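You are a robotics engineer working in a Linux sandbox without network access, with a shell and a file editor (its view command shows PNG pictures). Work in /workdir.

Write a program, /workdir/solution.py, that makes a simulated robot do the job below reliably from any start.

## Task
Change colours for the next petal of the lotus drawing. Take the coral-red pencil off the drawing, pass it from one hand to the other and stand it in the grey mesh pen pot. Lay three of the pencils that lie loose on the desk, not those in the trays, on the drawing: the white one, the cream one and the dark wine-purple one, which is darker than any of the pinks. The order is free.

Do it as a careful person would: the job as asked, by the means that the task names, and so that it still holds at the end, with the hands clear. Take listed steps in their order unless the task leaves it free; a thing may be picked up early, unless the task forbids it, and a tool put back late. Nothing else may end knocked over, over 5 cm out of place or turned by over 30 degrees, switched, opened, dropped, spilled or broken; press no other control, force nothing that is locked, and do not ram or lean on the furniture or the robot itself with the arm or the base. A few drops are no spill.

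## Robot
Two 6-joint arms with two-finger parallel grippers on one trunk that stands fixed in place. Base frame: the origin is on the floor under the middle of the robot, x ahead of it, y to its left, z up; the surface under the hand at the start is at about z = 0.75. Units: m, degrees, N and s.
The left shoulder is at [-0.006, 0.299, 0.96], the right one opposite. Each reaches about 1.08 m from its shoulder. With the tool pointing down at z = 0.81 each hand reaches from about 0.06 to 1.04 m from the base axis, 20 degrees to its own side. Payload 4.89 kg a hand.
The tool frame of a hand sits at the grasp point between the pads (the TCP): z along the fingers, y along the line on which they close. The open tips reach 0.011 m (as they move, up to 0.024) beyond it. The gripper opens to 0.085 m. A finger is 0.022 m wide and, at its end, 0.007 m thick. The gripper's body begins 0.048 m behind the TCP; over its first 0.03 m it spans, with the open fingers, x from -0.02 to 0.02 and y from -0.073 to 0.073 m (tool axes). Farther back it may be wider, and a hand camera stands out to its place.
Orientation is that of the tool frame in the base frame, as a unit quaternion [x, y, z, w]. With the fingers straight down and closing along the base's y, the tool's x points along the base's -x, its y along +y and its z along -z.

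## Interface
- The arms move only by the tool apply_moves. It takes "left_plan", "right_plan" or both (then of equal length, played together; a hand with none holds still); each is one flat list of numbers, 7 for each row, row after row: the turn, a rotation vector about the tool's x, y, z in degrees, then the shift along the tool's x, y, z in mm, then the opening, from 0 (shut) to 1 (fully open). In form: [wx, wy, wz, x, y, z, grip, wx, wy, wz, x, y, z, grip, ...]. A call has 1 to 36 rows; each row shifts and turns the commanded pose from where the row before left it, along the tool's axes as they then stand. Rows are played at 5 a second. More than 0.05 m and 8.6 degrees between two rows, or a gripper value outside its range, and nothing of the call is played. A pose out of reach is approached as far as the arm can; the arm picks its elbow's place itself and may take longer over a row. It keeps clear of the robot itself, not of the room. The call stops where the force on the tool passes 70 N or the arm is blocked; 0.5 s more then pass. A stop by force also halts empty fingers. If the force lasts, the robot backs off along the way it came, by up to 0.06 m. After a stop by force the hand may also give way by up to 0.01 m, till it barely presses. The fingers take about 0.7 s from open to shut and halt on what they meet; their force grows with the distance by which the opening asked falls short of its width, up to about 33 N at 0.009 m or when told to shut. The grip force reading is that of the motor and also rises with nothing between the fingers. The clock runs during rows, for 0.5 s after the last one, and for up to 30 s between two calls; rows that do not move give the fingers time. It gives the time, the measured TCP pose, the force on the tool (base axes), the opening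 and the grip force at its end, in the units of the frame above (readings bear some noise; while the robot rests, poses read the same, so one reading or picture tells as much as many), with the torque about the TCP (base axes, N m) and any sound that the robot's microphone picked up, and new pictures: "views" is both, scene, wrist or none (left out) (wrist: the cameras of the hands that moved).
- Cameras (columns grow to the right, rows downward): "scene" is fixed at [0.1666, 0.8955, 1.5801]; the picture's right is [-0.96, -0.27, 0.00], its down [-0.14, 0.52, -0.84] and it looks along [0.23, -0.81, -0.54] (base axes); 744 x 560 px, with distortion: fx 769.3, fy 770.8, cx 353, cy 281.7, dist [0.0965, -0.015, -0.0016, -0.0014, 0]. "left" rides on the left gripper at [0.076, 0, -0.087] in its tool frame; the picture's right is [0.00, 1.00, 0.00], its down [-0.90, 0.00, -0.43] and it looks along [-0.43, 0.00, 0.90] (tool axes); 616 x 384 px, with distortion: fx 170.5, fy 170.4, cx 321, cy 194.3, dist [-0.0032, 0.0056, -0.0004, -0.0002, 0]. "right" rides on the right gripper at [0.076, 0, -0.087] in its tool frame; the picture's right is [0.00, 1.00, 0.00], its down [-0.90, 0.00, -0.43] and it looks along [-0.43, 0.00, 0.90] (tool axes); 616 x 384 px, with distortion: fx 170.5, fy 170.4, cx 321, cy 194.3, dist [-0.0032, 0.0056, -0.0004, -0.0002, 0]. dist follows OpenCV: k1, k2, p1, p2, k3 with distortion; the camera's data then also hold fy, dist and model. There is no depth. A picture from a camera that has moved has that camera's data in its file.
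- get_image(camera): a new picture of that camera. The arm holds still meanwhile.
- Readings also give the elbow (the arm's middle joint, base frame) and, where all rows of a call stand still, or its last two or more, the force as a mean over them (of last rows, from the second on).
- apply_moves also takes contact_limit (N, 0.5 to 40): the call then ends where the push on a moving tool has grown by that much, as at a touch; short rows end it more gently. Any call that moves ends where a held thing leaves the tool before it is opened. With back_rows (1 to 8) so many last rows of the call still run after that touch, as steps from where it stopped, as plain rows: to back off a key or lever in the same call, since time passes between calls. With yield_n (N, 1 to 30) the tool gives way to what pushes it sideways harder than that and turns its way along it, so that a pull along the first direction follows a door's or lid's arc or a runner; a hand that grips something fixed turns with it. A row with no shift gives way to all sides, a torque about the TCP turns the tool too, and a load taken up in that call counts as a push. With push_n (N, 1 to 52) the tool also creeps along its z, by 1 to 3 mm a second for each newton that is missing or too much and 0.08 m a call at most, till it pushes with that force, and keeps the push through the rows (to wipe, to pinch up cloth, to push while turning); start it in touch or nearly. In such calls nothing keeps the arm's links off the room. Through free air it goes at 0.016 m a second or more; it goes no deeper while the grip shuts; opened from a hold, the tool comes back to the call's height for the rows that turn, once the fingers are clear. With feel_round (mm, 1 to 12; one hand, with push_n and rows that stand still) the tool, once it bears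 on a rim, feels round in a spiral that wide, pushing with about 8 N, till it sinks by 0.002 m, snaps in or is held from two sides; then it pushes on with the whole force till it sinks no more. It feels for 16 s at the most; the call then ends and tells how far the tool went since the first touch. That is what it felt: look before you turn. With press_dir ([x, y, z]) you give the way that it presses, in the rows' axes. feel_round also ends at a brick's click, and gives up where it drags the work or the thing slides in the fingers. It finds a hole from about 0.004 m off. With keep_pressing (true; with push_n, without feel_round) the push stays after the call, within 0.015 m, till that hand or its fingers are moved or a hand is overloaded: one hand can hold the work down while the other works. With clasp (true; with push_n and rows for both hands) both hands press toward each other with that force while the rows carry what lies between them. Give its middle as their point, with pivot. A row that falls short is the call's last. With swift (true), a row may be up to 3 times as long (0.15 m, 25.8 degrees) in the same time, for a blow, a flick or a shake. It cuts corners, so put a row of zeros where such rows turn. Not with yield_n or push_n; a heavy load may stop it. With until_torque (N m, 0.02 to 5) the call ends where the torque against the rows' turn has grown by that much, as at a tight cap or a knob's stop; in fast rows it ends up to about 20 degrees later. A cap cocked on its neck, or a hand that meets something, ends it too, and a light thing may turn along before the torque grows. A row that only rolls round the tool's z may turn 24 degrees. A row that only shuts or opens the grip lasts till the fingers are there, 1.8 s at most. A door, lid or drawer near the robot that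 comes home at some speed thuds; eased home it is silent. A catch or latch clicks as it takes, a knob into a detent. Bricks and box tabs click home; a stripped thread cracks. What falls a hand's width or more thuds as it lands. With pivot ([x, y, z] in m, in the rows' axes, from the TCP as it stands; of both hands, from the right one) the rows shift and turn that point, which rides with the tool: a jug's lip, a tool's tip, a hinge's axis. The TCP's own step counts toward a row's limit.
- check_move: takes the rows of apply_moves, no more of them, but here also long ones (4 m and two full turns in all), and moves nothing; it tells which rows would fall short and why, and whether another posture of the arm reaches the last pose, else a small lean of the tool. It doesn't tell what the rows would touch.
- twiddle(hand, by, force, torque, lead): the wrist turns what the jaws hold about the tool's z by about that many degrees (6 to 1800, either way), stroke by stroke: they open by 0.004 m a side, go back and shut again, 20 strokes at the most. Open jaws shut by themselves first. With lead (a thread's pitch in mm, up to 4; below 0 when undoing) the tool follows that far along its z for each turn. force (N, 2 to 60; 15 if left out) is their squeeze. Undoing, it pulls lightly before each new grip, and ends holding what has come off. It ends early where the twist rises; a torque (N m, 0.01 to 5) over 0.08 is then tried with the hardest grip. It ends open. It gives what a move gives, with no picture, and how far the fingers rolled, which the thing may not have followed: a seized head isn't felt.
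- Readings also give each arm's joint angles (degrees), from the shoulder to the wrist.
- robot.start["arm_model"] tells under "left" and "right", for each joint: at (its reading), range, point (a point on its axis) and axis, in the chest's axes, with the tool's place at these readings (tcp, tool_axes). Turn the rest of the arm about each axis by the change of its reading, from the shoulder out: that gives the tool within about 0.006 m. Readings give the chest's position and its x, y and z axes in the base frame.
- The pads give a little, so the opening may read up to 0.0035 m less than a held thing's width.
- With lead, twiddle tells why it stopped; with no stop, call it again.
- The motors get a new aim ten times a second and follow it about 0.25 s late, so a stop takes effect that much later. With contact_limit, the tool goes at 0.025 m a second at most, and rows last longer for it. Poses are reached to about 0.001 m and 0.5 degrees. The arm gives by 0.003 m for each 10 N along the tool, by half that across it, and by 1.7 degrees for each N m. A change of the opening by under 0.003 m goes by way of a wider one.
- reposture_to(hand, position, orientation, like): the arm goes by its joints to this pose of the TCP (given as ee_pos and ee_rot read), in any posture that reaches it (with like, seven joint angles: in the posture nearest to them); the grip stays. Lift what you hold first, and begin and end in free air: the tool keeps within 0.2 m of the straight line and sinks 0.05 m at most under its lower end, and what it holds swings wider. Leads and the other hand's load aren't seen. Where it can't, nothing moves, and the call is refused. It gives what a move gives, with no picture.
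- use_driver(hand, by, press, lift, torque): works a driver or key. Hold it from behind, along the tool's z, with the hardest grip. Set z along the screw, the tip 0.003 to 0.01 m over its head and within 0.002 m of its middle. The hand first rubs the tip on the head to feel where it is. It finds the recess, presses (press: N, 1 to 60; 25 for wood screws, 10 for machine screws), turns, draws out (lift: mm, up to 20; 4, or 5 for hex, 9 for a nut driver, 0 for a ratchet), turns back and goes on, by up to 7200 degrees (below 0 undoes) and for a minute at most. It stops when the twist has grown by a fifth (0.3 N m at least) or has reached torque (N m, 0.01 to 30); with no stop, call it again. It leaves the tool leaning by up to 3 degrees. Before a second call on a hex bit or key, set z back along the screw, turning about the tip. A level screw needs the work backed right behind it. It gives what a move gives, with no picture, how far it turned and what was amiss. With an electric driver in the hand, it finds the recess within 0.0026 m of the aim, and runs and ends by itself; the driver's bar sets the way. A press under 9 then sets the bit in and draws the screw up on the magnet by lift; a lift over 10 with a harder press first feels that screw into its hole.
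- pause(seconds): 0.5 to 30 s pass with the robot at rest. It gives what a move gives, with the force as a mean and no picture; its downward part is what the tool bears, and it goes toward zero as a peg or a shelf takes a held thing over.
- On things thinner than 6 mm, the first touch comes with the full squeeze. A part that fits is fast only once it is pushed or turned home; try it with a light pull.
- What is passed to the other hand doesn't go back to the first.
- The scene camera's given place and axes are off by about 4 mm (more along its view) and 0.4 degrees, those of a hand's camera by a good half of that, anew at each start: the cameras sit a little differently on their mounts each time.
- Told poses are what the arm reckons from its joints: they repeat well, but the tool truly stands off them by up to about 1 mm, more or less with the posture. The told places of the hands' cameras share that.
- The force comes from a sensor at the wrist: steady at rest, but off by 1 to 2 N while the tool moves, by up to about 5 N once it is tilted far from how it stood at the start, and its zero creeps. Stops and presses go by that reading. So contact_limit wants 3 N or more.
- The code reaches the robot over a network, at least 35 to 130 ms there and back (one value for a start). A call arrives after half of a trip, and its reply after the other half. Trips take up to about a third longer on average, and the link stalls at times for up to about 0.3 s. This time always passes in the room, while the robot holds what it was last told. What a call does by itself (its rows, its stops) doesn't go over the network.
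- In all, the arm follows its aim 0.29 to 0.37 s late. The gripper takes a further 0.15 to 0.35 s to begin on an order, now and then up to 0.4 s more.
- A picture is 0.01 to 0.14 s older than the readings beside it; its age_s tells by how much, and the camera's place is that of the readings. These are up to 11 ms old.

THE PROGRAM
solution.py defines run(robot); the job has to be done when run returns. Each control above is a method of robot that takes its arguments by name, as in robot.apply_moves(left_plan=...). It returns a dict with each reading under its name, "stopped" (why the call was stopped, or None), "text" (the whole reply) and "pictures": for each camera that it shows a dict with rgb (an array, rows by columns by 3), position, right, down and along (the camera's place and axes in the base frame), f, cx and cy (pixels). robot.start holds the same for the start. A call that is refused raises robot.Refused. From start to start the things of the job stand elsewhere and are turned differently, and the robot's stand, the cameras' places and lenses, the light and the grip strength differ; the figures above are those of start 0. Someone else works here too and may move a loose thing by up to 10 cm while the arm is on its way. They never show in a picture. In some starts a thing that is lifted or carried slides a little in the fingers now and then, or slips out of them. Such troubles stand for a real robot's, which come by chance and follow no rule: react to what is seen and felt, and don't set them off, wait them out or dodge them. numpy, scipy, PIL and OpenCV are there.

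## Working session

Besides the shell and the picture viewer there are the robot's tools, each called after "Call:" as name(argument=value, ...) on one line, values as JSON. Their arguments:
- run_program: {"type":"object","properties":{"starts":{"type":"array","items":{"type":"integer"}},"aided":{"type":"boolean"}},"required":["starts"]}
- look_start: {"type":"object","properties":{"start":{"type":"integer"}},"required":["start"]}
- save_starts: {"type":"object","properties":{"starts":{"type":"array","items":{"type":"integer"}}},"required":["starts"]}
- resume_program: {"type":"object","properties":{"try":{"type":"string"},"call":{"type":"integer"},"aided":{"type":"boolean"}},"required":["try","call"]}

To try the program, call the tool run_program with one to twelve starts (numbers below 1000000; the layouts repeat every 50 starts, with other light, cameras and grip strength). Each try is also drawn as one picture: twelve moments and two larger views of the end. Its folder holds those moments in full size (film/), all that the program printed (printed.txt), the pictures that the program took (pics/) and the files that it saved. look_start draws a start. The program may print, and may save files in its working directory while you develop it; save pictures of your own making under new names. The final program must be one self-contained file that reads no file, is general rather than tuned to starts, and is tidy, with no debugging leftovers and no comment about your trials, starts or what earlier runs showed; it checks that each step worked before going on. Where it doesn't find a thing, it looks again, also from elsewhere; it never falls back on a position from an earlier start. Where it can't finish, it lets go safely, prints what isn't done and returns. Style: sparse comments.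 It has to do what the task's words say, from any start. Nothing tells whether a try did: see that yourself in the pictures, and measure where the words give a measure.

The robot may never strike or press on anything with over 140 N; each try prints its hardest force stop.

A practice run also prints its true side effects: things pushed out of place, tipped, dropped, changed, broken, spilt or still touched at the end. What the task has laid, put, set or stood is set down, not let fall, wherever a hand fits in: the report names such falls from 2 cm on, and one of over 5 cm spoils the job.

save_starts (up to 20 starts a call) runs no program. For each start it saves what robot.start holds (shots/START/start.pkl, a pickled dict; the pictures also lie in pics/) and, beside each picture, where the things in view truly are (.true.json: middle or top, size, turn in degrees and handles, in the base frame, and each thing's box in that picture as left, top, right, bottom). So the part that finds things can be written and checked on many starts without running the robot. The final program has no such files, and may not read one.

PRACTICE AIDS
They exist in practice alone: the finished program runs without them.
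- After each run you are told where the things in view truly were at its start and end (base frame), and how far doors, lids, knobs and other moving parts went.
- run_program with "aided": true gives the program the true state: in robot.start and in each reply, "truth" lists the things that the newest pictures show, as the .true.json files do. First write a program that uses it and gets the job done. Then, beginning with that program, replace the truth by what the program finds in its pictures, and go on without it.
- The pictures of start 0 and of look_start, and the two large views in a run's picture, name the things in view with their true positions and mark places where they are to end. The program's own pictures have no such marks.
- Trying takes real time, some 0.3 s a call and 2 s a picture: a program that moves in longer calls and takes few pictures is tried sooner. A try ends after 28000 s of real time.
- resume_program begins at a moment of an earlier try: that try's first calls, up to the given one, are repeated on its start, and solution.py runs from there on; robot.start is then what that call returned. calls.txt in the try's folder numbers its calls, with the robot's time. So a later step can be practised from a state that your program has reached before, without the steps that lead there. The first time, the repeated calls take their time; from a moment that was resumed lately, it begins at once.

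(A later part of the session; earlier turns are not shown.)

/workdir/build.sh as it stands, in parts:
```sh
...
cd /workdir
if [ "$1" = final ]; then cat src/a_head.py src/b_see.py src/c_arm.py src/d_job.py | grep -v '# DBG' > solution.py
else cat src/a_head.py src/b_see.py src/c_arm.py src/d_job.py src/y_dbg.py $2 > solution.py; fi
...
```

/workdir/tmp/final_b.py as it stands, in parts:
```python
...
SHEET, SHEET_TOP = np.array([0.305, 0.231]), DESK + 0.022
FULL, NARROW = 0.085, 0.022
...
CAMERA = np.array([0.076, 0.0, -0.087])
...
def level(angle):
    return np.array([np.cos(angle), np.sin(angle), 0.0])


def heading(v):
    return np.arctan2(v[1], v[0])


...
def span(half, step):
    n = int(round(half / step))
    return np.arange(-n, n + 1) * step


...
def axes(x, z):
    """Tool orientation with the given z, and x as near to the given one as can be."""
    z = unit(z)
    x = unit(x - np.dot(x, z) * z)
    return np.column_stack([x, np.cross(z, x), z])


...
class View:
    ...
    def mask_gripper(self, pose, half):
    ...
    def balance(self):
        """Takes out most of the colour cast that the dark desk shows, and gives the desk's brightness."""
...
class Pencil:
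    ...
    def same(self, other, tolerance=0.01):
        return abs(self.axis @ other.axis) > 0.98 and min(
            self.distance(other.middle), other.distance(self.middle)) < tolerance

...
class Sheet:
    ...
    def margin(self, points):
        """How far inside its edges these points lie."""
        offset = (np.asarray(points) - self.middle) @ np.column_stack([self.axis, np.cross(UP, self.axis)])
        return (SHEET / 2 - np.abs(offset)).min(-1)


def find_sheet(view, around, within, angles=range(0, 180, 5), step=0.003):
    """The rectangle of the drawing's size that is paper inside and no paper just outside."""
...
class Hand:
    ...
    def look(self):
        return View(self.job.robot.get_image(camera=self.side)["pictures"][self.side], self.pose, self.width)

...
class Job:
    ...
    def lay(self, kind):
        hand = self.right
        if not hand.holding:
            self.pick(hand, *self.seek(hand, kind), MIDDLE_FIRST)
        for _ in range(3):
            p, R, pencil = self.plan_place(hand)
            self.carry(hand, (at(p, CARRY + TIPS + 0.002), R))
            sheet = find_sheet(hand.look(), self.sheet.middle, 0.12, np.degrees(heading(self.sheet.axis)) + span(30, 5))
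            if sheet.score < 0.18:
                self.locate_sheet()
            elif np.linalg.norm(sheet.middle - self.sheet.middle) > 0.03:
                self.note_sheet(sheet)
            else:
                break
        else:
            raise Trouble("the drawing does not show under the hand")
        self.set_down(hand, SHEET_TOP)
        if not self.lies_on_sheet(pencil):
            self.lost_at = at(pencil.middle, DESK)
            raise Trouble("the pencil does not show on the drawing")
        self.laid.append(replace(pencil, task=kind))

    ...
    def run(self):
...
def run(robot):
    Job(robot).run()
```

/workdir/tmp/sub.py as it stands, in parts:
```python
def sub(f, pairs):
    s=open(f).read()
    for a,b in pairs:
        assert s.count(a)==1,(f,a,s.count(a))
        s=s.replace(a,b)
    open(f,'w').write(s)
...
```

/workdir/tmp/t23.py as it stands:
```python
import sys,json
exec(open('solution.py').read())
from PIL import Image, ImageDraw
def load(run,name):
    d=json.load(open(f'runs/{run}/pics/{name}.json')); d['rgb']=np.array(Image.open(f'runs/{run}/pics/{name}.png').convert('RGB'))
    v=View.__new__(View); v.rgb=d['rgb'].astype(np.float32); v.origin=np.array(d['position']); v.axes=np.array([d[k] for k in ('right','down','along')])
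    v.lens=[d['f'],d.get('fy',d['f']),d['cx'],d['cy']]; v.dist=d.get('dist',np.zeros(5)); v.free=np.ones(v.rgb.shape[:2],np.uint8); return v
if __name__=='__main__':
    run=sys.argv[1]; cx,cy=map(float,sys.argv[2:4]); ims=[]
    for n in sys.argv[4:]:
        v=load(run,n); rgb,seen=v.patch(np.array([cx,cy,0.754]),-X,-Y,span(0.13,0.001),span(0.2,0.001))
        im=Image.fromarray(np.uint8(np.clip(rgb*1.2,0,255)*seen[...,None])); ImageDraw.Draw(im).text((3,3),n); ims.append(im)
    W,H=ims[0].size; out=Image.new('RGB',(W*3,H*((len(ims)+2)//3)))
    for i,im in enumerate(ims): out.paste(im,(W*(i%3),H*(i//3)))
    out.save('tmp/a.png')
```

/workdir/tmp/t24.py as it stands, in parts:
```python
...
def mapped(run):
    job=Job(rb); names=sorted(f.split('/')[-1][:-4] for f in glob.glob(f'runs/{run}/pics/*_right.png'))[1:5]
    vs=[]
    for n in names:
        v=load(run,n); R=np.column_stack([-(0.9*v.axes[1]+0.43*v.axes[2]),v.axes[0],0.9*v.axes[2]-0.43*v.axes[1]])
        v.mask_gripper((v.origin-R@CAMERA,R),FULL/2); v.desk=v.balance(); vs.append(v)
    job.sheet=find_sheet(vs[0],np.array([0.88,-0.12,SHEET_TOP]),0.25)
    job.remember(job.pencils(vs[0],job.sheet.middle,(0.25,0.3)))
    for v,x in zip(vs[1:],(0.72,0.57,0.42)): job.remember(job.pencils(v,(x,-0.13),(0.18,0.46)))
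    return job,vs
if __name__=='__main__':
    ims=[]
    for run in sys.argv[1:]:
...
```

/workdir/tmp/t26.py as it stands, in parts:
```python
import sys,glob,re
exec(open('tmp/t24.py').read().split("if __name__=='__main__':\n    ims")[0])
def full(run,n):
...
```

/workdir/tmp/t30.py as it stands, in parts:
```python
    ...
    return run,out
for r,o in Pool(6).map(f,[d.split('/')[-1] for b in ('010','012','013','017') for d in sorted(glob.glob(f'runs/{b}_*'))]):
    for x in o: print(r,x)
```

View /workdir/runs/023_start1109/film.png

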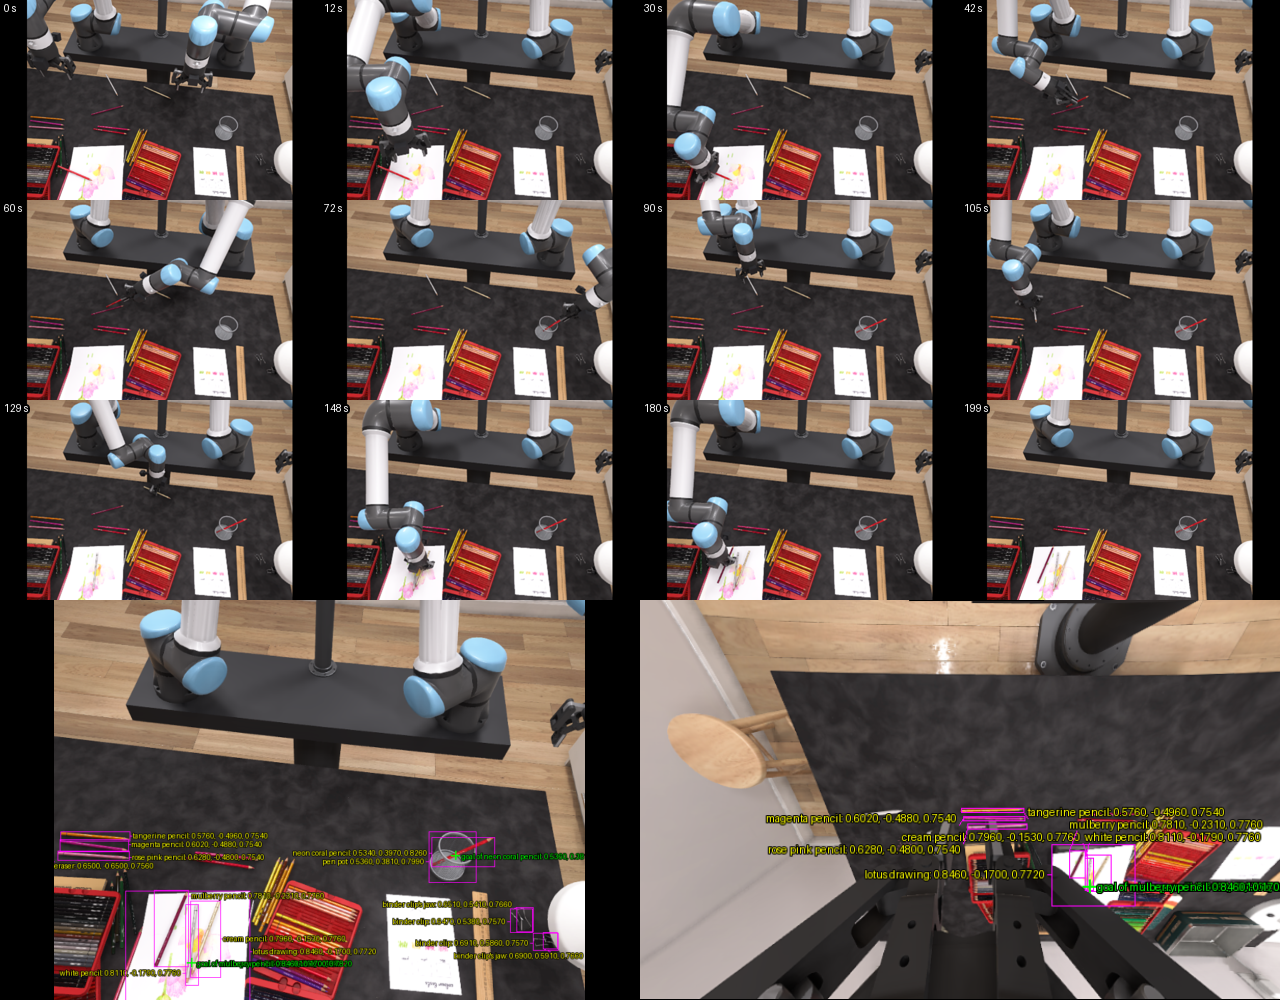

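```bash
cd /workdir && python3 - <<'EOF'
import glob,json
for f in sorted(glob.glob('/workdir/runs/023_start1109/pics/*_right.json')):
    d=json.load(open(f)); print(f[-14:-5],[round(x,3) for x in d['position']],end='; ')
EOF
grep -iE "held|left the|slip" runs/023_start1338/calls.txt runs/023_start1338/printed.txt | head; cat runs/0*/log.txt | grep "^over" | python3 -c "
import sys,re,numpy as np
S=[];A=[]
for l in sys.stdin:
    m=re.search(r'axis=array\(\[ *(\S+), +(\S+?) *,.*score=([-\d.e]+)',l.replace(' ,',','))
    S.append(float(m.group(3))); A.append(np.degrees(np.arctan2(float(m.group(2)),float(m.group(1)))))
S=np.array(S);A=np.array(A)
print(len(S),np.percentile(S,[0,1,5,25,50,75,100]),np.percentile(A,[0,1,5,25,50,75,95,99,100])); print([(round(s,2),round(a)) for s,a in zip(S,A) if abs(a-10)>4])"
```

```text
000_right [0.519, -0.304, 1.235]; 010_right [0.756, -0.165, 1.132]; 012_right [0.69, -0.132, 1.08]; 015_right [0.54, -0.13, 1.081]; 017_right [0.389, -0.131, 1.081]; 020_right [0.808, -0.281, 0.995]; 022_right [0.809, -0.345, 0.924]; 035_right [0.499, -0.281, 0.884]; 064_right [0.314, -0.239, 0.974]; 066_right [0.269, -0.273, 0.902]; 077_right [0.746, -0.193, 0.904]; 084_right [0.745, -0.192, 0.944]; 087_right [0.327, 0.01, 0.976]; 089_right [0.315, -0.046, 0.902]; 100_right [0.739, -0.164, 0.904]; 102_right [0.718, -0.145, 0.903]; 109_right [0.718, -0.145, 0.944]; 111_right [0.471, -0.226, 0.976]; 114_right [0.454, -0.149, 0.902]; 124_right [0.71, -0.225, 0.902]; 131_right [0.709, -0.225, 0.945]; 133_right [0.789, -0.196, 1.133]; 135_right [0.696, -0.22, 1.192]; 138_right [0.742, -0.199, 0.945]; 140_right [0.734, -0.17, 0.944]; 142_right [0.721, -0.173, 0.928]; 144_right [0.749, -0.244, 0.945]; runs/023_start1338/printed.txt:Trying again: the pencil slipped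 out of the right hand.
278 [0.23390662 0.27442311 0.31129186 0.42994896 0.51869936 0.59528272
 0.70410534] [-2.00001048 -1.00277432  4.00234402  8.00127154  9.99735865 10.99979125
 11.99991184 13.23151327 13.9987235 ]
[(np.float64(0.35), 6), (np.float64(0.41), 6), (np.float64(0.41), 5), (np.float64(0.34), 5), (np.float64(0.28), -2), (np.float64(0.33), -1), (np.float64(0.36), 4), (np.float64(0.45), 6), (np.float64(0.38), 0), (np.float64(0.4), 3), (np.float64(0.44), 5), (np.float64(0.38), -1), (np.float64(0.34), 5), (np.float64(0.39), 0), (np.float64(0.45), 6), (np.float64(0.43), 0), (np.float64(0.32), 0), (np.float64(0.42), 0), (np.float64(0.48), 5), (np.float64(0.3), 4), (np.float64(0.46), 6), (np.float64(0.38), 4), (np.float64(0.28), 2), (np.float64(0.35), -2), (np.float64(0.5), 5), (np.float64(0.27), 2), (np.float64(0.36), 6)]
```

```bash
cd /workdir && cat > tmp/t31.py <<'EOF'
import sys,glob,re
exec(open('tmp/t24.py').read().split("if __name__=='__main__':\n    ims")[0])
def full(run,n,w):
    v=load(run,n); R=np.column_stack([-(0.9*v.axes[1]+0.43*v.axes[2]),v.axes[0],0.9*v.axes[2]-0.43*v.axes[1]])
    v.mask_gripper((v.origin-R@CAMERA,R),w/2); v.desk=v.balance(); return v
from multiprocessing import Pool
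def f(run):
    names=sorted(x.split('/')[-1][:-4] for x in glob.glob(f'runs/{run}/pics/*_right.png'))[1:]
    old=find_sheet(full(run,names[0],FULL),np.array([0.88,-0.12,SHEET_TOP]),0.25); out=[]
    a=np.degrees(heading(old.axis)); rng=np.random.default_rng(len(run)+int(run[-2:]))
    for n in names:
        o=json.load(open(f'runs/{run}/pics/{n}.json'))['position']
        if abs(o[2]-0.903)<0.004 and old.margin(np.array(o)+[0.07,0,0])>0:
            v=full(run,n,0.0076)
            new=find_sheet(v,old.middle,0.12,a+span(30,5)); same=find_sheet(v,old.middle,0.02,[a])
            wrong=[]
            for d in (0.04,0.06,0.1):
                m=old.middle+d*level(rng.uniform(0,6.28)); wrong.append(find_sheet(v,m,0.12,a+span(30,5)).score-find_sheet(v,m,0.02,[a]).score)
            out.append((run,n,round(new.score,2),round(np.linalg.norm(new.middle-old.middle),3),round(np.degrees(heading(new.axis))),round(same.score,2),*np.round(wrong,2)))
    return out
R=[x for o in Pool(6).map(f,[d.split('/')[-1] for b in ('017','023') for d in sorted(glob.glob(f'runs/{b}_*'))]) for x in o]
for r in R:
    if r[3]>0.018 or r[2]-r[5]>0.03: print(*r)
A=np.array([r[2:] for r in R],float); print(len(A))
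print('gain when unmoved',np.percentile(A[:,0]-A[:,3],[50,90,99,100]),'same',np.percentile(A[:,3],[0,5,50]))
for k in (4,5,6): print('gain when moved',np.percentile(A[:,k],[0,5,10,25,50]))
EOF
python3 tmp/t31.py
```

```text
017_start38 093_right 0.36 0.015 0 0.32 0.2 0.35 0.32
023_start1109 077_right 0.28 0.023 0 0.26 0.16 0.28 0.27
023_start1109 100_right 0.31 0.032 -6 0.24 0.07 0.22 0.26
73
gain when unmoved [0.     0.     0.0484 0.07  ] same [0.24  0.356 0.54 ]
gain when moved [0.07 0.17 0.2  0.28 0.38]
gain when moved [0.15 0.19 0.23 0.36 0.45]
gain when moved [0.2   0.266 0.3   0.41  0.48 ]
```

```bash
cd /workdir && cat > tmp/e5.py <<'EOF'
from sub import sub
sub('src/d_job.py',[
('''            sheet = find_sheet(hand.look(), self.sheet.middle, 0.12, np.degrees(heading(self.sheet.axis)) + span(30, 5))
''','''            view, angle = hand.look(), np.degrees(heading(self.sheet.axis))
            unmoved = find_sheet(view, self.sheet.middle, 0.02, [angle])
            sheet = find_sheet(view, self.sheet.middle, 0.12, angle + span(30, 5))
'''),
('''            elif np.linalg.norm(sheet.middle - self.sheet.middle) > 0.03:
''','''            elif sheet.score > unmoved.score + 0.12:
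'''),
])
EOF
PYTHONPATH=tmp python3 tmp/e5.py; ./build.sh final && cp solution.py tmp/final_c.py && rm -rf tmp/src_024 && cp -r src tmp/src_024; grep -nE "log\(|DBG|open\(|truth|show\(" solution.py; awk 'length>120{print FILENAME": "FNR}' solution.py; diff tmp/final_b.py solution.py
```

```text
1130 solution.py
922c922,924
<             sheet = find_sheet(hand.look(), self.sheet.middle, 0.12, np.degrees(heading(self.sheet.axis)) + span(30, 5))
---
>             view, angle = hand.look(), np.degrees(heading(self.sheet.axis))
>             unmoved = find_sheet(view, self.sheet.middle, 0.02, [angle])
>             sheet = find_sheet(view, self.sheet.middle, 0.12, angle + span(30, 5))
925c927
<             elif np.linalg.norm(sheet.middle - self.sheet.middle) > 0.03:
---
>             elif sheet.score > unmoved.score + 0.12:
```

Call:
run_program(starts=[2059,3003,4017,5020,6074,7128,8181,9233,10286,11344])

```text
start 2059: the program ran to its end; ended at 202 s after 113 calls; force stops 0; side effects: none; picture: runs/024_start2059/film.png
truly, at the start (base frame, m): neon coral pencil middle [0.829, -0.265, 0.776], turned -104.0 degrees; pen pot middle [0.536, 0.382, 0.799], turned 37.0 degrees; white pencil middle [0.322, -0.232, 0.754], turned -144.0 degrees; lotus drawing middle [0.846, -0.172, 0.772], its own corners [[0.676, -0.084, 0.772], [0.716, -0.312, 0.772], [1.016, -0.26, 0.772], [0.976, -0.032, 0.772]], 100% lying open; cream pencil middle [0.34, 0.028, 0.754], turned -111.0 degrees; mulberry pencil middle [0.488, -0.212, 0.754], turned -63.0 degrees; pumpkin pencil middle [0.667, 0.09, 0.757], turned -104.0 degrees; blush pencil middle [0.675, 0.089, 0.757], turned -104.0 degrees; fuchsia pencil middle [0.586, -0.156, 0.754], turned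 -89.0 degrees; carmine pencil middle [0.607, -0.17, 0.754], turned -92.0 degrees; peach pencil middle [0.683, 0.086, 0.757], turned -104.0 degrees; salmon pencil middle [0.691, 0.084, 0.757], turned -104.0 degrees; amber pencil middle [0.656, -0.01, 0.754], turned -12.0 degrees; burnt umber pencil middle [0.652, -0.026, 0.754], turned -12.0 degrees; jasmine yellow pencil middle [0.738, 0.072, 0.757], turned -104.0 degrees; yellow ochre pencil middle [0.677, -0.023, 0.754], turned -12.0 degrees
truly, at the end (base frame, m): neon coral pencil middle [0.536, 0.396, 0.826], turned -86.0 degrees; pen pot middle [0.537, 0.38, 0.799], turned 37.0 degrees; white pencil middle [0.812, -0.181, 0.776], turned -170.0 degrees; lotus drawing middle [0.846, -0.172, 0.772], its own corners [[0.676, -0.084, 0.772], [0.716, -0.312, 0.772], [1.016, -0.26, 0.772], [0.976, -0.032, 0.772]], 100% lying open; cream pencil middle [0.816, -0.139, 0.776], turned -170.0 degrees; mulberry pencil middle [0.829, -0.229, 0.776], turned 10.0 degrees; tangerine pencil middle [0.576, -0.496, 0.754], turned -88.0 degrees; magenta pencil middle [0.602, -0.488, 0.754], turned -91.0 degrees; binder clip's jaw middle [0.651, 0.541, 0.766], turned to -0.0 degrees (shut 0.0, open 40.0); rose pink pencil middle [0.628, -0.48, 0.754], turned -87.0 degrees; binder clip middle [0.647, 0.538, 0.757], turned -60.0 degrees; eraser middle [0.65, -0.65, 0.756], turned -65.0 degrees; binder clip's jaw middle [0.69, 0.591, 0.766], turned to -0.0 degrees (shut 0.0, open 40.0); binder clip middle [0.691, 0.586, 0.757], turned 10.0 degrees
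truly, parts that move: binder clip's jaw turns from 0 (shut) to 40 (open) degrees: -0 at the start, -0 to -0 on the way, -0 at the end; binder clip's jaw turns from 0 (shut) to 40 (open) degrees: -0 at the start, -0 to -0 on the way, -0 at the end; binder clip's jaw turns from 0 (shut) to 40 (open) degrees: -0 at the start, -0 to -0 on the way, -0 at the end; sketchbook cover turns from 0 (shut) to 185 (open) degrees: -0 at the start, -0 to -0 on the way, -0 at the end; swatch book cover turns from 0 (shut) to 185 (open) degrees: -0 at the start, -0 to -0 on the way, -0 at the end

start 3003: the program ran to its end; ended at 186 s after 113 calls; force stops 0; side effects: none; picture: runs/024_start3003/film.png
truly, at the start (base frame, m): neon coral pencil middle [0.879, -0.215, 0.776], turned -104.0 degrees; pen pot middle [0.579, 0.237, 0.799], turned -4.0 degrees; white pencil middle [0.501, -0.24, 0.754], turned 63.0 degrees; lotus drawing middle [0.896, -0.122, 0.772], its own corners [[0.726, -0.034, 0.772], [0.766, -0.262, 0.772], [1.066, -0.21, 0.772], [1.026, 0.018, 0.772]], 100% lying open; cream pencil middle [0.385, 0.216, 0.754], turned 12.0 degrees; mulberry pencil middle [0.433, -0.109, 0.754], turned 161.0 degrees; fuchsia pencil middle [0.636, -0.106, 0.754], turned -89.0 degrees; carmine pencil middle [0.657, -0.12, 0.754], turned -92.0 degrees; pumpkin pencil middle [0.717, 0.14, 0.757], turned -104.0 degrees; blush pencil middle [0.725, 0.139, 0.757], turned -104.0 degrees; peach pencil middle [0.733, 0.136, 0.757], turned -104.0 degrees; salmon pencil middle [0.741, 0.134, 0.757], turned -104.0 degrees; amber pencil middle [0.706, 0.04, 0.754], turned -12.0 degrees; burnt umber pencil middle [0.702, 0.024, 0.754], turned -12.0 degrees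; yellow ochre pencil middle [0.727, 0.027, 0.754], turned -12.0 degrees; sunflower pencil middle [0.713, 0.013, 0.754], turned -11.0 degrees
truly, at the end (base frame, m): neon coral pencil middle [0.581, 0.252, 0.826], turned -91.0 degrees; pen pot middle [0.58, 0.235, 0.799], turned -4.0 degrees; white pencil middle [0.866, -0.13, 0.776], turned 10.0 degrees; lotus drawing middle [0.896, -0.121, 0.772], its own corners [[0.726, -0.032, 0.772], [0.764, -0.26, 0.772], [1.065, -0.209, 0.772], [1.027, 0.018, 0.772]], 100% lying open; cream pencil middle [0.851, -0.092, 0.776], turned 9.0 degrees; mulberry pencil middle [0.874, -0.179, 0.776], turned -171.0 degrees; tangerine pencil middle [0.626, -0.446, 0.754], turned -88.0 degrees; magenta pencil middle [0.652, -0.438, 0.754], turned -91.0 degrees; eraser middle [0.7, -0.6, 0.756], turned -65.0 degrees; rose pink pencil middle [0.678, -0.43, 0.754], turned -87.0 degrees; binder clip middle [0.697, 0.588, 0.757], turned -60.0 degrees
truly, parts that move: binder clip's jaw turns from 0 (shut) to 40 (open) degrees: -0 at the start, -0 to -0 on the way, -0 at the end; sketchbook cover turns from 0 (shut) to 185 (open) degrees: -0 at the start, -0 to -0 on the way, -0 at the end; swatch book cover turns from 0 (shut) to 185 (open) degrees: -0 at the start, -0 to -0 on the way, -0 at the end

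start 4017: the program ran to its end; ended at 184 s after 111 calls; force stops 0; side effects: none; picture: runs/024_start4017/film.png
truly, at the start (base frame, m): neon coral pencil middle [0.929, -0.215, 0.776], turned -104.0 degrees; pen pot middle [0.462, 0.399, 0.799], turned -65.0 degrees; white pencil middle [0.458, -0.374, 0.754], turned 140.0 degrees; lotus drawing middle [0.946, -0.122, 0.772], its own corners [[0.776, -0.034, 0.772], [0.816, -0.262, 0.772], [1.116, -0.209, 0.772], [1.076, 0.018, 0.772]], 100% lying open; cream pencil middle [0.762, -0.123, 0.754], turned -96.0 degrees; mulberry pencil middle [0.446, -0.157, 0.754], turned 47.0 degrees; pumpkin pencil middle [0.767, 0.14, 0.757], turned -104.0 degrees; blush pencil middle [0.775, 0.139, 0.757], turned -104.0 degrees; peach pencil middle [0.783, 0.136, 0.757], turned -104.0 degrees; amber pencil middle [0.756, 0.04, 0.754], turned -12.0 degrees; salmon pencil middle [0.791, 0.135, 0.757], turned -104.0 degrees; burnt umber pencil middle [0.752, 0.024, 0.754], turned -12.0 degrees; lemon yellow pencil middle [0.757, 0.005, 0.754], turned -11.0 degrees; sunflower pencil middle [0.763, 0.013, 0.754], turned -11.0 degrees; yellow ochre pencil middle [0.777, 0.027, 0.754], turned -12.0 degrees; jasmine yellow pencil middle [0.838, 0.122, 0.757], turned -104.0 degrees
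truly, at the end (base frame, m): neon coral pencil middle [0.463, 0.414, 0.826], turned -90.0 degrees; pen pot middle [0.462, 0.397, 0.799], turned -65.0 degrees; white pencil middle [0.91, -0.132, 0.776], turned -169.0 degrees; lotus drawing middle [0.947, -0.122, 0.772], its own corners [[0.776, -0.035, 0.772], [0.817, -0.263, 0.772], [1.117, -0.209, 0.772], [1.077, 0.018, 0.772]], 100% lying open; cream pencil middle [0.912, -0.088, 0.776], turned -170.0 degrees; mulberry pencil middle [0.924, -0.179, 0.776], turned 10.0 degrees; tangerine pencil middle [0.676, -0.446, 0.754], turned -88.0 degrees
truly, parts that move: sketchbook cover turns from 0 (shut) to 185 (open) degrees: -0 at the start, -0 to -0 on the way, -0 at the end; swatch book cover turns from 0 (shut) to 185 (open) degrees: -0 at the start, -0 to -0 on the way, -0 at the end

start 5020: the program ran to its end; ended at 196 s after 113 calls; force stops 0; side effects: none; picture: runs/024_start5020/film.png
truly, at the start (base frame, m): neon coral pencil middle [0.879, -0.265, 0.776], turned -104.0 degrees; pen pot middle [0.54, 0.303, 0.799], turned -54.0 degrees; white pencil middle [0.412, -0.352, 0.754], turned -55.0 degrees; lotus drawing middle [0.896, -0.172, 0.772], its own corners [[0.726, -0.084, 0.772], [0.766, -0.312, 0.772], [1.066, -0.259, 0.772], [1.026, -0.032, 0.772]], 100% lying open; cream pencil middle [0.513, -0.171, 0.754], turned 98.0 degrees; mulberry pencil middle [0.382, -0.009, 0.754], turned 54.0 degrees; tangerine pencil middle [0.626, -0.496, 0.754], turned -88.0 degrees; magenta pencil middle [0.652, -0.488, 0.754], turned -91.0 degrees; rose pink pencil middle [0.678, -0.48, 0.754], turned -87.0 degrees; pumpkin pencil middle [0.717, 0.09, 0.757], turned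 -104.0 degrees; blush pencil middle [0.725, 0.089, 0.757], turned -104.0 degrees; jet black pencil middle [0.789, -0.466, 0.768], turned 93.0 degrees; peach pencil middle [0.733, 0.086, 0.757], turned -104.0 degrees; peat pencil middle [0.797, -0.465, 0.768], turned 93.0 degrees; salmon pencil middle [0.741, 0.085, 0.757], turned -104.0 degrees; iron grey pencil middle [0.805, -0.465, 0.768], turned 93.0 degrees
truly, at the end (base frame, m): neon coral pencil middle [0.539, 0.317, 0.826], turned -84.0 degrees; pen pot middle [0.541, 0.301, 0.799], turned -54.0 degrees; white pencil middle [0.867, -0.181, 0.776], turned 11.0 degrees; lotus drawing middle [0.896, -0.174, 0.772], its own corners [[0.726, -0.087, 0.772], [0.766, -0.314, 0.772], [1.067, -0.261, 0.772], [1.027, -0.034, 0.772]], 100% lying open; cream pencil middle [0.862, -0.143, 0.776], turned 11.0 degrees; mulberry pencil middle [0.873, -0.22, 0.776], turned 11.0 degrees; tangerine pencil middle [0.626, -0.496, 0.754], turned -88.0 degrees; magenta pencil middle [0.652, -0.488, 0.754], turned -91.0 degrees; rose pink pencil middle [0.678, -0.48, 0.754], turned -87.0 degrees; binder clip middle [0.696, 0.538, 0.757], turned -60.0 degrees
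truly, parts that move: binder clip's jaw turns from 0 (shut) to 40 (open) degrees: -0 at the start, -0 to -0 on the way, -0 at the end; sketchbook cover turns from 0 (shut) to 185 (open) degrees: -0 at the start, -0 to -0 on the way, -0 at the end; swatch book cover turns from 0 (shut) to 185 (open) degrees: -0 at the start, -0 to -0 on the way, -0 at the end; binder clip's jaw turns from 0 (shut) to 40 (open) degrees: -0 at the start, -0 to -0 on the way, -0 at the end; binder clip's jaw turns from 0 (shut) to 40 (open) degrees: -0 at the start, -0 to -0 on the way, -0 at the end

start 6074: the program ran to its end; ended at 196 s after 110 calls; force stops 0; side effects: none; picture: runs/024_start6074/film.png
truly, at the start (base frame, m): neon coral pencil middle [0.879, -0.165, 0.776], turned -104.0 degrees; pen pot middle [0.602, 0.193, 0.799], turned -131.0 degrees; white pencil middle [0.569, -0.309, 0.754], turned -109.0 degrees; lotus drawing middle [0.896, -0.072, 0.772], its own corners [[0.726, 0.016, 0.772], [0.766, -0.212, 0.772], [1.066, -0.16, 0.772], [1.026, 0.068, 0.772]], 100% lying open; cream pencil middle [0.708, -0.11, 0.754], turned -89.0 degrees; mulberry pencil middle [0.42, -0.057, 0.754], turned 155.0 degrees; magenta pencil middle [0.652, -0.388, 0.754], turned -91.0 degrees; tangerine pencil middle [0.626, -0.396, 0.754], turned -88.0 degrees; rose pink pencil middle [0.678, -0.38, 0.754], turned -87.0 degrees; eraser middle [0.7, -0.55, 0.756], turned -65.0 degrees; jet black pencil middle [0.789, -0.366, 0.768], turned 93.0 degrees; swatch book cover middle [0.793, -0.394, 0.76], turned to -0.0 degrees (shut 0.0, open 185.0); peat pencil middle [0.797, -0.365, 0.768], turned 93.0 degrees; iron grey pencil middle [0.805,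 -0.366, 0.768], turned 93.0 degrees; swatch book middle [0.793, -0.394, 0.754], turned -86.0 degrees; soot pencil middle [0.813, -0.364, 0.768], turned 93.0 degrees
truly, at the end (base frame, m): neon coral pencil middle [0.602, 0.208, 0.826], turned -90.0 degrees; pen pot middle [0.602, 0.192, 0.799], turned -131.0 degrees; white pencil middle [0.869, -0.076, 0.776], turned -170.0 degrees; lotus drawing middle [0.896, -0.072, 0.772], its own corners [[0.726, 0.016, 0.772], [0.765, -0.212, 0.772], [1.066, -0.16, 0.772], [1.026, 0.068, 0.772]], 100% lying open; cream pencil middle [0.862, -0.038, 0.776], turned -170.0 degrees; mulberry pencil middle [0.878, -0.116, 0.776], turned -170.0 degrees; tangerine pencil middle [0.626, -0.396, 0.754], turned -88.0 degrees; blending stump middle [0.639, -0.71, 0.755], turned -82.0 degrees; eraser middle [0.7, -0.55, 0.756], turned -65.0 degrees; magenta pencil middle [0.652, -0.388, 0.754], turned -91.0 degrees; binder clip's jaw middle [0.701, 0.641, 0.766], turned to -0.0 degrees (shut 0.0, open 40.0)
truly, parts that move: swatch book cover turns from 0 (shut) to 185 (open) degrees: -0 at the start, -0 to -0 on the way, -0 at the end; binder clip's jaw turns from 0 (shut) to 40 (open) degrees: -0 at the start, -0 to -0 on the way, -0 at the end; sketchbook cover turns from 0 (shut) to 185 (open) degrees: -0 at the start, -0 to -0 on the way, -0 at the end

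start 7128: the program ran to its end; ended at 197 s after 117 calls; force stops 0; side effects: none; picture: runs/024_start7128/film.png
truly, at the start (base frame, m): neon coral pencil middle [0.929, -0.215, 0.776], turned -104.0 degrees; pen pot middle [0.66, 0.354, 0.799], turned -59.0 degrees; white pencil middle [0.602, -0.321, 0.754], turned 4.0 degrees; lotus drawing middle [0.946, -0.122, 0.772], its own corners [[0.776, -0.034, 0.772], [0.816, -0.262, 0.772], [1.116, -0.21, 0.772], [1.076, 0.018, 0.772]], 100% lying open; cream pencil middle [0.591, 0.147, 0.754], turned 166.0 degrees; mulberry pencil middle [0.439, 0.03, 0.754], turned 145.0 degrees; tangerine pencil middle [0.676, -0.446, 0.754], turned -88.0 degrees; magenta pencil middle [0.702, -0.438, 0.754], turned -91.0 degrees; rose pink pencil middle [0.728, -0.43, 0.754], turned -87.0 degrees; pumpkin pencil middle [0.767, 0.14, 0.757], turned -104.0 degrees; blush pencil middle [0.775, 0.139, 0.757], turned -104.0 degrees; peach pencil middle [0.783, 0.136, 0.757], turned -104.0 degrees; salmon pencil middle [0.791, 0.134, 0.757], turned -104.0 degrees; amber pencil middle [0.756, 0.04, 0.754], turned -12.0 degrees; spruce pencil middle [0.826, -0.304, 0.754], turned 28.0 degrees; carmine pencil middle [0.707, -0.12, 0.754], turned -92.0 degrees
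truly, at the end (base frame, m): neon coral pencil middle [0.66, 0.369, 0.826], turned -88.0 degrees; pen pot middle [0.66, 0.353, 0.799], turned -59.0 degrees; white pencil middle [0.909, -0.134, 0.776], turned 11.0 degrees; lotus drawing middle [0.947, -0.125, 0.772], its own corners [[0.776, -0.039, 0.772], [0.818, -0.266, 0.772], [1.118, -0.21, 0.772], [1.075, 0.017, 0.772]], 100% lying open; cream pencil middle [0.929, -0.181, 0.776], turned -169.0 degrees; mulberry pencil middle [0.899, -0.091, 0.776], turned -170.0 degrees; tangerine pencil middle [0.676, -0.446, 0.754], turned -88.0 degrees
truly, parts that move: binder clip's jaw turns from 0 (shut) to 40 (open) degrees: -0 at the start, -0 to -0 on the way, -0 at the end; binder clip's jaw turns from 0 (shut) to 40 (open) degrees: -0 at the start, -0 to -0 on the way, -0 at the end; binder clip's jaw turns from 0 (shut) to 40 (open) degrees: -0 at the start, -0 to -0 on the way, -0 at the end; sketchbook cover turns from 0 (shut) to 185 (open) degrees: -0 at the start, -0 to -0 on the way, -0 at the end; swatch book cover turns from 0 (shut) to 185 (open) degrees: -0 at the start, -0 to -0 on the way, -0 at the end

start 8181: the program ran to its end; ended at 185 s after 113 calls; force stops 0; side effects: none; picture: runs/024_start8181/film.png
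truly, at the start (base frame, m): neon coral pencil middle [0.879, -0.215, 0.776], turned -104.0 degrees; pen pot middle [0.526, 0.182, 0.799], turned -24.0 degrees; white pencil middle [0.481, -0.262, 0.754], turned 39.0 degrees; lotus drawing middle [0.896, -0.122, 0.772], its own corners [[0.726, -0.034, 0.772], [0.766, -0.262, 0.772], [1.066, -0.209, 0.772], [1.026, 0.018, 0.772]], 100% lying open; cream pencil middle [0.371, -0.075, 0.754], turned 113.0 degrees; mulberry pencil middle [0.505, 0.01, 0.754], turned 155.0 degrees; tangerine pencil middle [0.626, -0.446, 0.754], turned -88.0 degrees; magenta pencil middle [0.652, -0.438, 0.754], turned -91.0 degrees; pumpkin pencil middle [0.717, 0.14, 0.757], turned -104.0 degrees; rose pink pencil middle [0.678, -0.43, 0.754], turned -87.0 degrees; blush pencil middle [0.725, 0.139, 0.757], turned -104.0 degrees; peach pencil middle [0.733, 0.136, 0.757], turned -104.0 degrees; salmon pencil middle [0.741, 0.135, 0.757], turned -104.0 degrees; amber pencil middle [0.706, 0.04, 0.754], turned -12.0 degrees; burnt umber pencil middle [0.702, 0.024, 0.754], turned -12.0 degrees; sunflower pencil middle [0.713, 0.013, 0.754], turned -11.0 degrees
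truly, at the end (base frame, m): neon coral pencil middle [0.524, 0.197, 0.826], turned -84.0 degrees; pen pot middle [0.526, 0.181, 0.799], turned -24.0 degrees; white pencil middle [0.868, -0.131, 0.776], turned 10.0 degrees; lotus drawing middle [0.896, -0.122, 0.772], its own corners [[0.726, -0.034, 0.772], [0.766, -0.262, 0.772], [1.066, -0.209, 0.772], [1.026, 0.018, 0.772]], 100% lying open; cream pencil middle [0.861, -0.091, 0.776], turned 10.0 degrees; mulberry pencil middle [0.876, -0.18, 0.776], turned -170.0 degrees; tangerine pencil middle [0.626, -0.446, 0.754], turned -88.0 degrees; magenta pencil middle [0.652, -0.438, 0.754], turned -91.0 degrees; eraser middle [0.7, -0.6, 0.756], turned -65.0 degrees; rose pink pencil middle [0.678, -0.43, 0.754], turned -87.0 degrees; binder clip middle [0.696, 0.588, 0.757], turned -60.0 degrees
truly, parts that move: binder clip's jaw turns from 0 (shut) to 40 (open) degrees: -0 at the start, -0 to -0 on the way, -0 at the end; sketchbook cover turns from 0 (shut) to 185 (open) degrees: -0 at the start, -0 to -0 on the way, -0 at the end; swatch book cover turns from 0 (shut) to 185 (open) degrees: -0 at the start, -0 to -0 on the way, -0 at the end

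start 9233: the program ran to its end; ended at 187 s after 113 calls; force stops 0; side effects: none; picture: runs/024_start9233/film.png
truly, at the start (base frame, m): neon coral pencil middle [0.929, -0.215, 0.776], turned -104.0 degrees; pen pot middle [0.557, 0.348, 0.799], turned 147.0 degrees; white pencil middle [0.498, -0.429, 0.754], turned -158.0 degrees; lotus drawing middle [0.946, -0.122, 0.772], its own corners [[0.776, -0.034, 0.772], [0.816, -0.262, 0.772], [1.116, -0.209, 0.772], [1.076, 0.018, 0.772]], 100% lying open; cream pencil middle [0.449, -0.121, 0.754], turned -137.0 degrees; mulberry pencil middle [0.59, -0.096, 0.754], turned 46.0 degrees; tangerine pencil middle [0.676, -0.446, 0.754], turned -88.0 degrees; magenta pencil middle [0.702, -0.438, 0.754], turned -91.0 degrees; rose pink pencil middle [0.728, -0.43, 0.754], turned -87.0 degrees; pumpkin pencil middle [0.767, 0.14, 0.757], turned -104.0 degrees; blush pencil middle [0.775, 0.139, 0.757], turned -104.0 degrees; peach pencil middle [0.783, 0.136, 0.757], turned -104.0 degrees; salmon pencil middle [0.791, 0.135, 0.757], turned -104.0 degrees; amber pencil middle [0.756, 0.04, 0.754], turned -12.0 degrees
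truly, at the end (base frame, m): neon coral pencil middle [0.559, 0.364, 0.826], turned -89.0 degrees; pen pot middle [0.557, 0.347, 0.799], turned 147.0 degrees; white pencil middle [0.908, -0.137, 0.776], turned -169.0 degrees; lotus drawing middle [0.948, -0.128, 0.772], its own corners [[0.775, -0.044, 0.772], [0.821, -0.271, 0.772], [1.12, -0.211, 0.772], [1.075, 0.015, 0.772]], 100% lying open; cream pencil middle [0.927, -0.181, 0.776], turned -170.0 degrees; mulberry pencil middle [0.898, -0.092, 0.776], turned 10.0 degrees; tangerine pencil middle [0.676, -0.446, 0.754], turned -88.0 degrees
truly, parts that move: binder clip's jaw turns from 0 (shut) to 40 (open) degrees: -0 at the start, -0 to -0 on the way, -0 at the end; sketchbook cover turns from 0 (shut) to 185 (open) degrees: -0 at the start, -0 to -0 on the way, -0 at the end; swatch book cover turns from 0 (shut) to 185 (open) degrees: -0 at the start, -0 to -0 on the way, -0 at the end; binder clip's jaw turns from 0 (shut) to 40 (open) degrees: -0 at the start, -0 to -0 on the way, -0 at the end; binder clip's jaw turns from 0 (shut) to 40 (open) degrees: -0 at the start, -0 to -0 on the way, -0 at the end

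start 10286: the program ran to its end; ended at 196 s after 113 calls; force stops 0; side effects: none; picture: runs/024_start10286/film.png
truly, at the start (base frame, m): neon coral pencil middle [0.929, -0.215, 0.776], turned -104.0 degrees; pen pot middle [0.495, 0.138, 0.799], turned 2.0 degrees; white pencil middle [0.54, -0.354, 0.754], turned -63.0 degrees; lotus drawing middle [0.946, -0.122, 0.772], its own corners [[0.776, -0.034, 0.772], [0.816, -0.262, 0.772], [1.116, -0.21, 0.772], [1.076, 0.018, 0.772]], 100% lying open; cream pencil middle [0.44, -0.057, 0.754], turned -37.0 degrees; mulberry pencil middle [0.44, -0.287, 0.754], turned -96.0 degrees; tangerine pencil middle [0.676, -0.446, 0.754], turned -88.0 degrees; magenta pencil middle [0.702, -0.438, 0.754], turned -91.0 degrees; rose pink pencil middle [0.728, -0.43, 0.754], turned -87.0 degrees; eraser middle [0.75, -0.6, 0.756], turned -65.0 degrees; jet black pencil middle [0.839, -0.416, 0.768], turned 93.0 degrees; peat pencil middle [0.847, -0.415, 0.768], turned 93.0 degrees; swatch book cover middle [0.843, -0.444, 0.76], turned to -0.0 degrees (shut 0.0, open 185.0); iron grey pencil middle [0.855, -0.416, 0.768], turned 93.0 degrees
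truly, at the end (base frame, m): neon coral pencil middle [0.495, 0.152, 0.826], turned -88.0 degrees; pen pot middle [0.496, 0.136, 0.799], turned 2.0 degrees; white pencil middle [0.914, -0.133, 0.776], turned 10.0 degrees; lotus drawing middle [0.946, -0.12, 0.772], its own corners [[0.777, -0.031, 0.772], [0.814, -0.259, 0.772], [1.115, -0.209, 0.772], [1.078, 0.019, 0.772]], 100% lying open; cream pencil middle [0.897, -0.096, 0.776], turned 10.0 degrees; mulberry pencil middle [0.928, -0.182, 0.776], turned -170.0 degrees; tangerine pencil middle [0.676, -0.446, 0.754], turned -88.0 degrees
truly, parts that move: swatch book cover turns from 0 (shut) to 185 (open) degrees: -0 at the start, -0 to -0 on the way, -0 at the end; sketchbook cover turns from 0 (shut) to 185 (open) degrees: -0 at the start, -0 to -0 on the way, -0 at the end

start 11344: the program ran to its end; ended at 187 s after 111 calls; force stops 0; side effects: none; picture: runs/024_start11344/film.png
truly, at the start (base frame, m): neon coral pencil middle [0.879, -0.165, 0.776], turned -104.0 degrees; pen pot middle [0.442, 0.335, 0.799], turned -54.0 degrees; white pencil middle [0.525, -0.057, 0.754], turned 163.0 degrees; lotus drawing middle [0.896, -0.072, 0.772], its own corners [[0.726, 0.016, 0.772], [0.766, -0.212, 0.772], [1.066, -0.16, 0.772], [1.026, 0.068, 0.772]], 100% lying open; cream pencil middle [0.424, 0.07, 0.754], turned 173.0 degrees; mulberry pencil middle [0.478, -0.204, 0.754], turned 55.0 degrees; tangerine pencil middle [0.626, -0.396, 0.754], turned -88.0 degrees; magenta pencil middle [0.652, -0.388, 0.754], turned -91.0 degrees; rose pink pencil middle [0.678, -0.38, 0.754], turned -87.0 degrees; jet black pencil middle [0.789, -0.366, 0.768], turned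 93.0 degrees; peat pencil middle [0.797, -0.365, 0.768], turned 93.0 degrees; pumpkin pencil middle [0.717, 0.19, 0.757], turned -104.0 degrees; iron grey pencil middle [0.805, -0.366, 0.768], turned 93.0 degrees; blush pencil middle [0.725, 0.189, 0.757], turned -104.0 degrees; peach pencil middle [0.733, 0.186, 0.757], turned -104.0 degrees; soot pencil middle [0.813, -0.364, 0.768], turned 93.0 degrees
truly, at the end (base frame, m): neon coral pencil middle [0.438, 0.35, 0.826], turned -91.0 degrees; pen pot middle [0.442, 0.334, 0.799], turned -54.0 degrees; white pencil middle [0.866, -0.08, 0.776], turned -170.0 degrees; lotus drawing middle [0.896, -0.072, 0.772], its own corners [[0.726, 0.015, 0.772], [0.766, -0.213, 0.772], [1.067, -0.159, 0.772], [1.026, 0.068, 0.772]], 100% lying open; cream pencil middle [0.858, -0.04, 0.776], turned -169.0 degrees; mulberry pencil middle [0.869, -0.12, 0.776], turned 10.0 degrees; tangerine pencil middle [0.626, -0.396, 0.754], turned -88.0 degrees; blending stump middle [0.639, -0.71, 0.755], turned -82.0 degrees; eraser middle [0.7, -0.55, 0.756], turned -65.0 degrees; magenta pencil middle [0.652, -0.388, 0.754], turned -91.0 degrees
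truly, parts that move: sketchbook cover turns from 0 (shut) to 185 (open) degrees: -0 at the start, -0 to -0 on the way, -0 at the end; swatch book cover turns from 0 (shut) to 185 (open) degrees: -0 at the start, -0 to -0 on the way, -0 at the end; binder clip's jaw turns from 0 (shut) to 40 (open) degrees: -0 at the start, -0 to -0 on the way, -0 at the end
```

```bash
cd /workdir && cmp solution.py tmp/final_c.py && echo same && python -c "import ast;ast.parse(open('solution.py').read());print('parses')" && wc -l solution.py && ls -d runs/024_* && ls runs/024_start2059 && for d in runs/024_*; do echo "== $d"; tail -n 4 $d/printed.txt; done
```

```text
same
parses
1130 solution.py
runs/024_start10286
runs/024_start11344
runs/024_start2059
runs/024_start3003
runs/024_start4017
runs/024_start5020
runs/024_start6074
runs/024_start7128
runs/024_start8181
runs/024_start9233
calls.txt
film
film.png
pics
printed.txt
solution.py
== runs/024_start10286
== runs/024_start11344
== runs/024_start2059
== runs/024_start3003
== runs/024_start4017
== runs/024_start5020
== runs/024_start6074
== runs/024_start7128
== runs/024_start8181
== runs/024_start9233
```

View /workdir/runs/024_start11344/film.png

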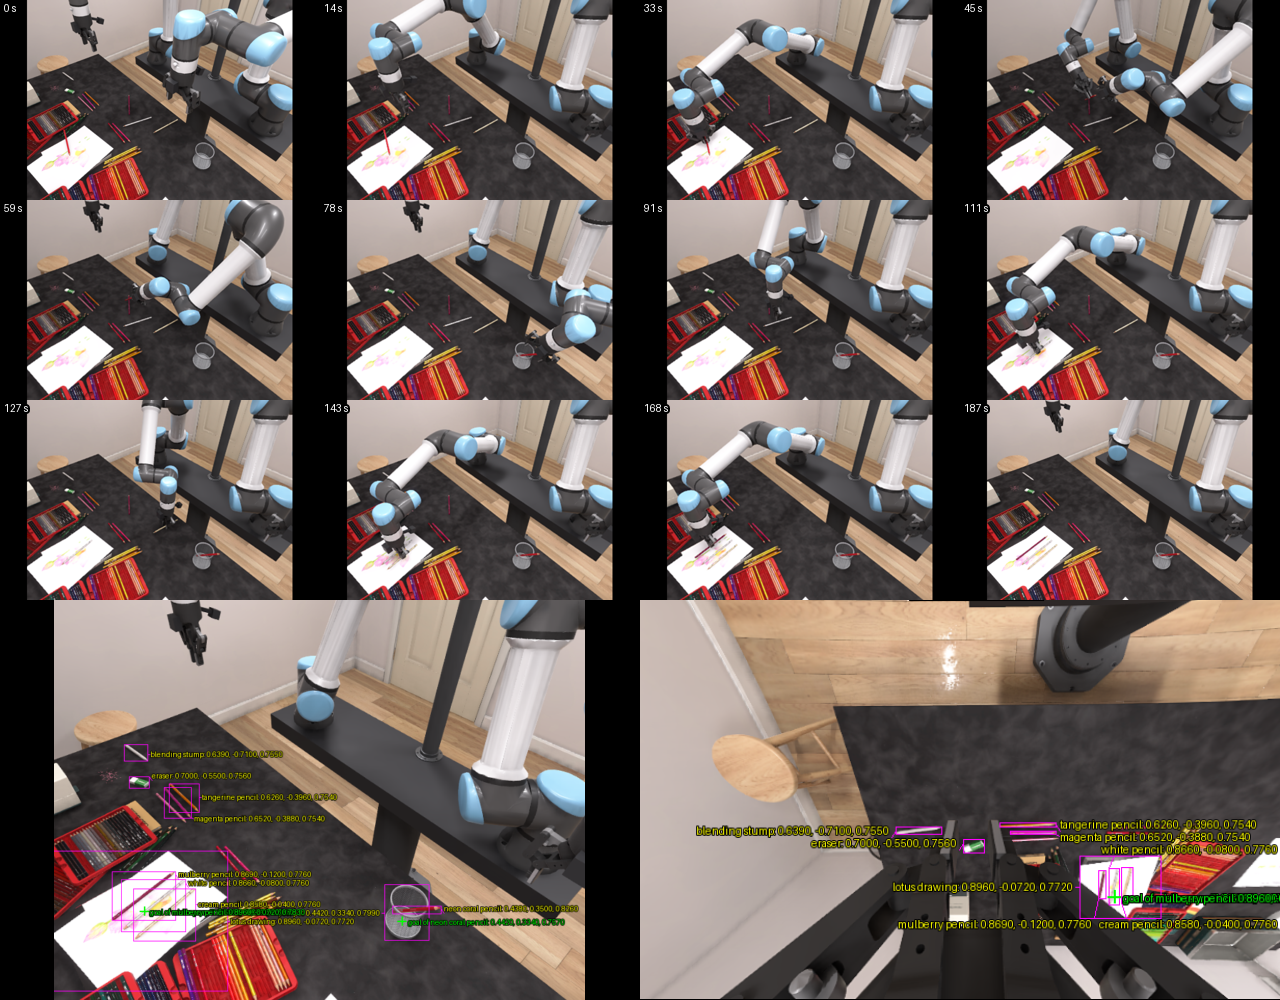

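```bash
cd /workdir && for d in runs/024_*; do cmp -s $d/solution.py solution.py && echo "$d same file, printed $(wc -c < $d/printed.txt) bytes"; done
```

```text
runs/024_start10286 same file, printed 0 bytes
runs/024_start11344 same file, printed 0 bytes
runs/024_start2059 same file, printed 0 bytes
runs/024_start3003 same file, printed 0 bytes
runs/024_start4017 same file, printed 0 bytes
runs/024_start5020 same file, printed 0 bytes
runs/024_start6074 same file, printed 0 bytes
runs/024_start7128 same file, printed 0 bytes
runs/024_start8181 same file, printed 0 bytes
runs/024_start9233 same file, printed 0 bytes
```

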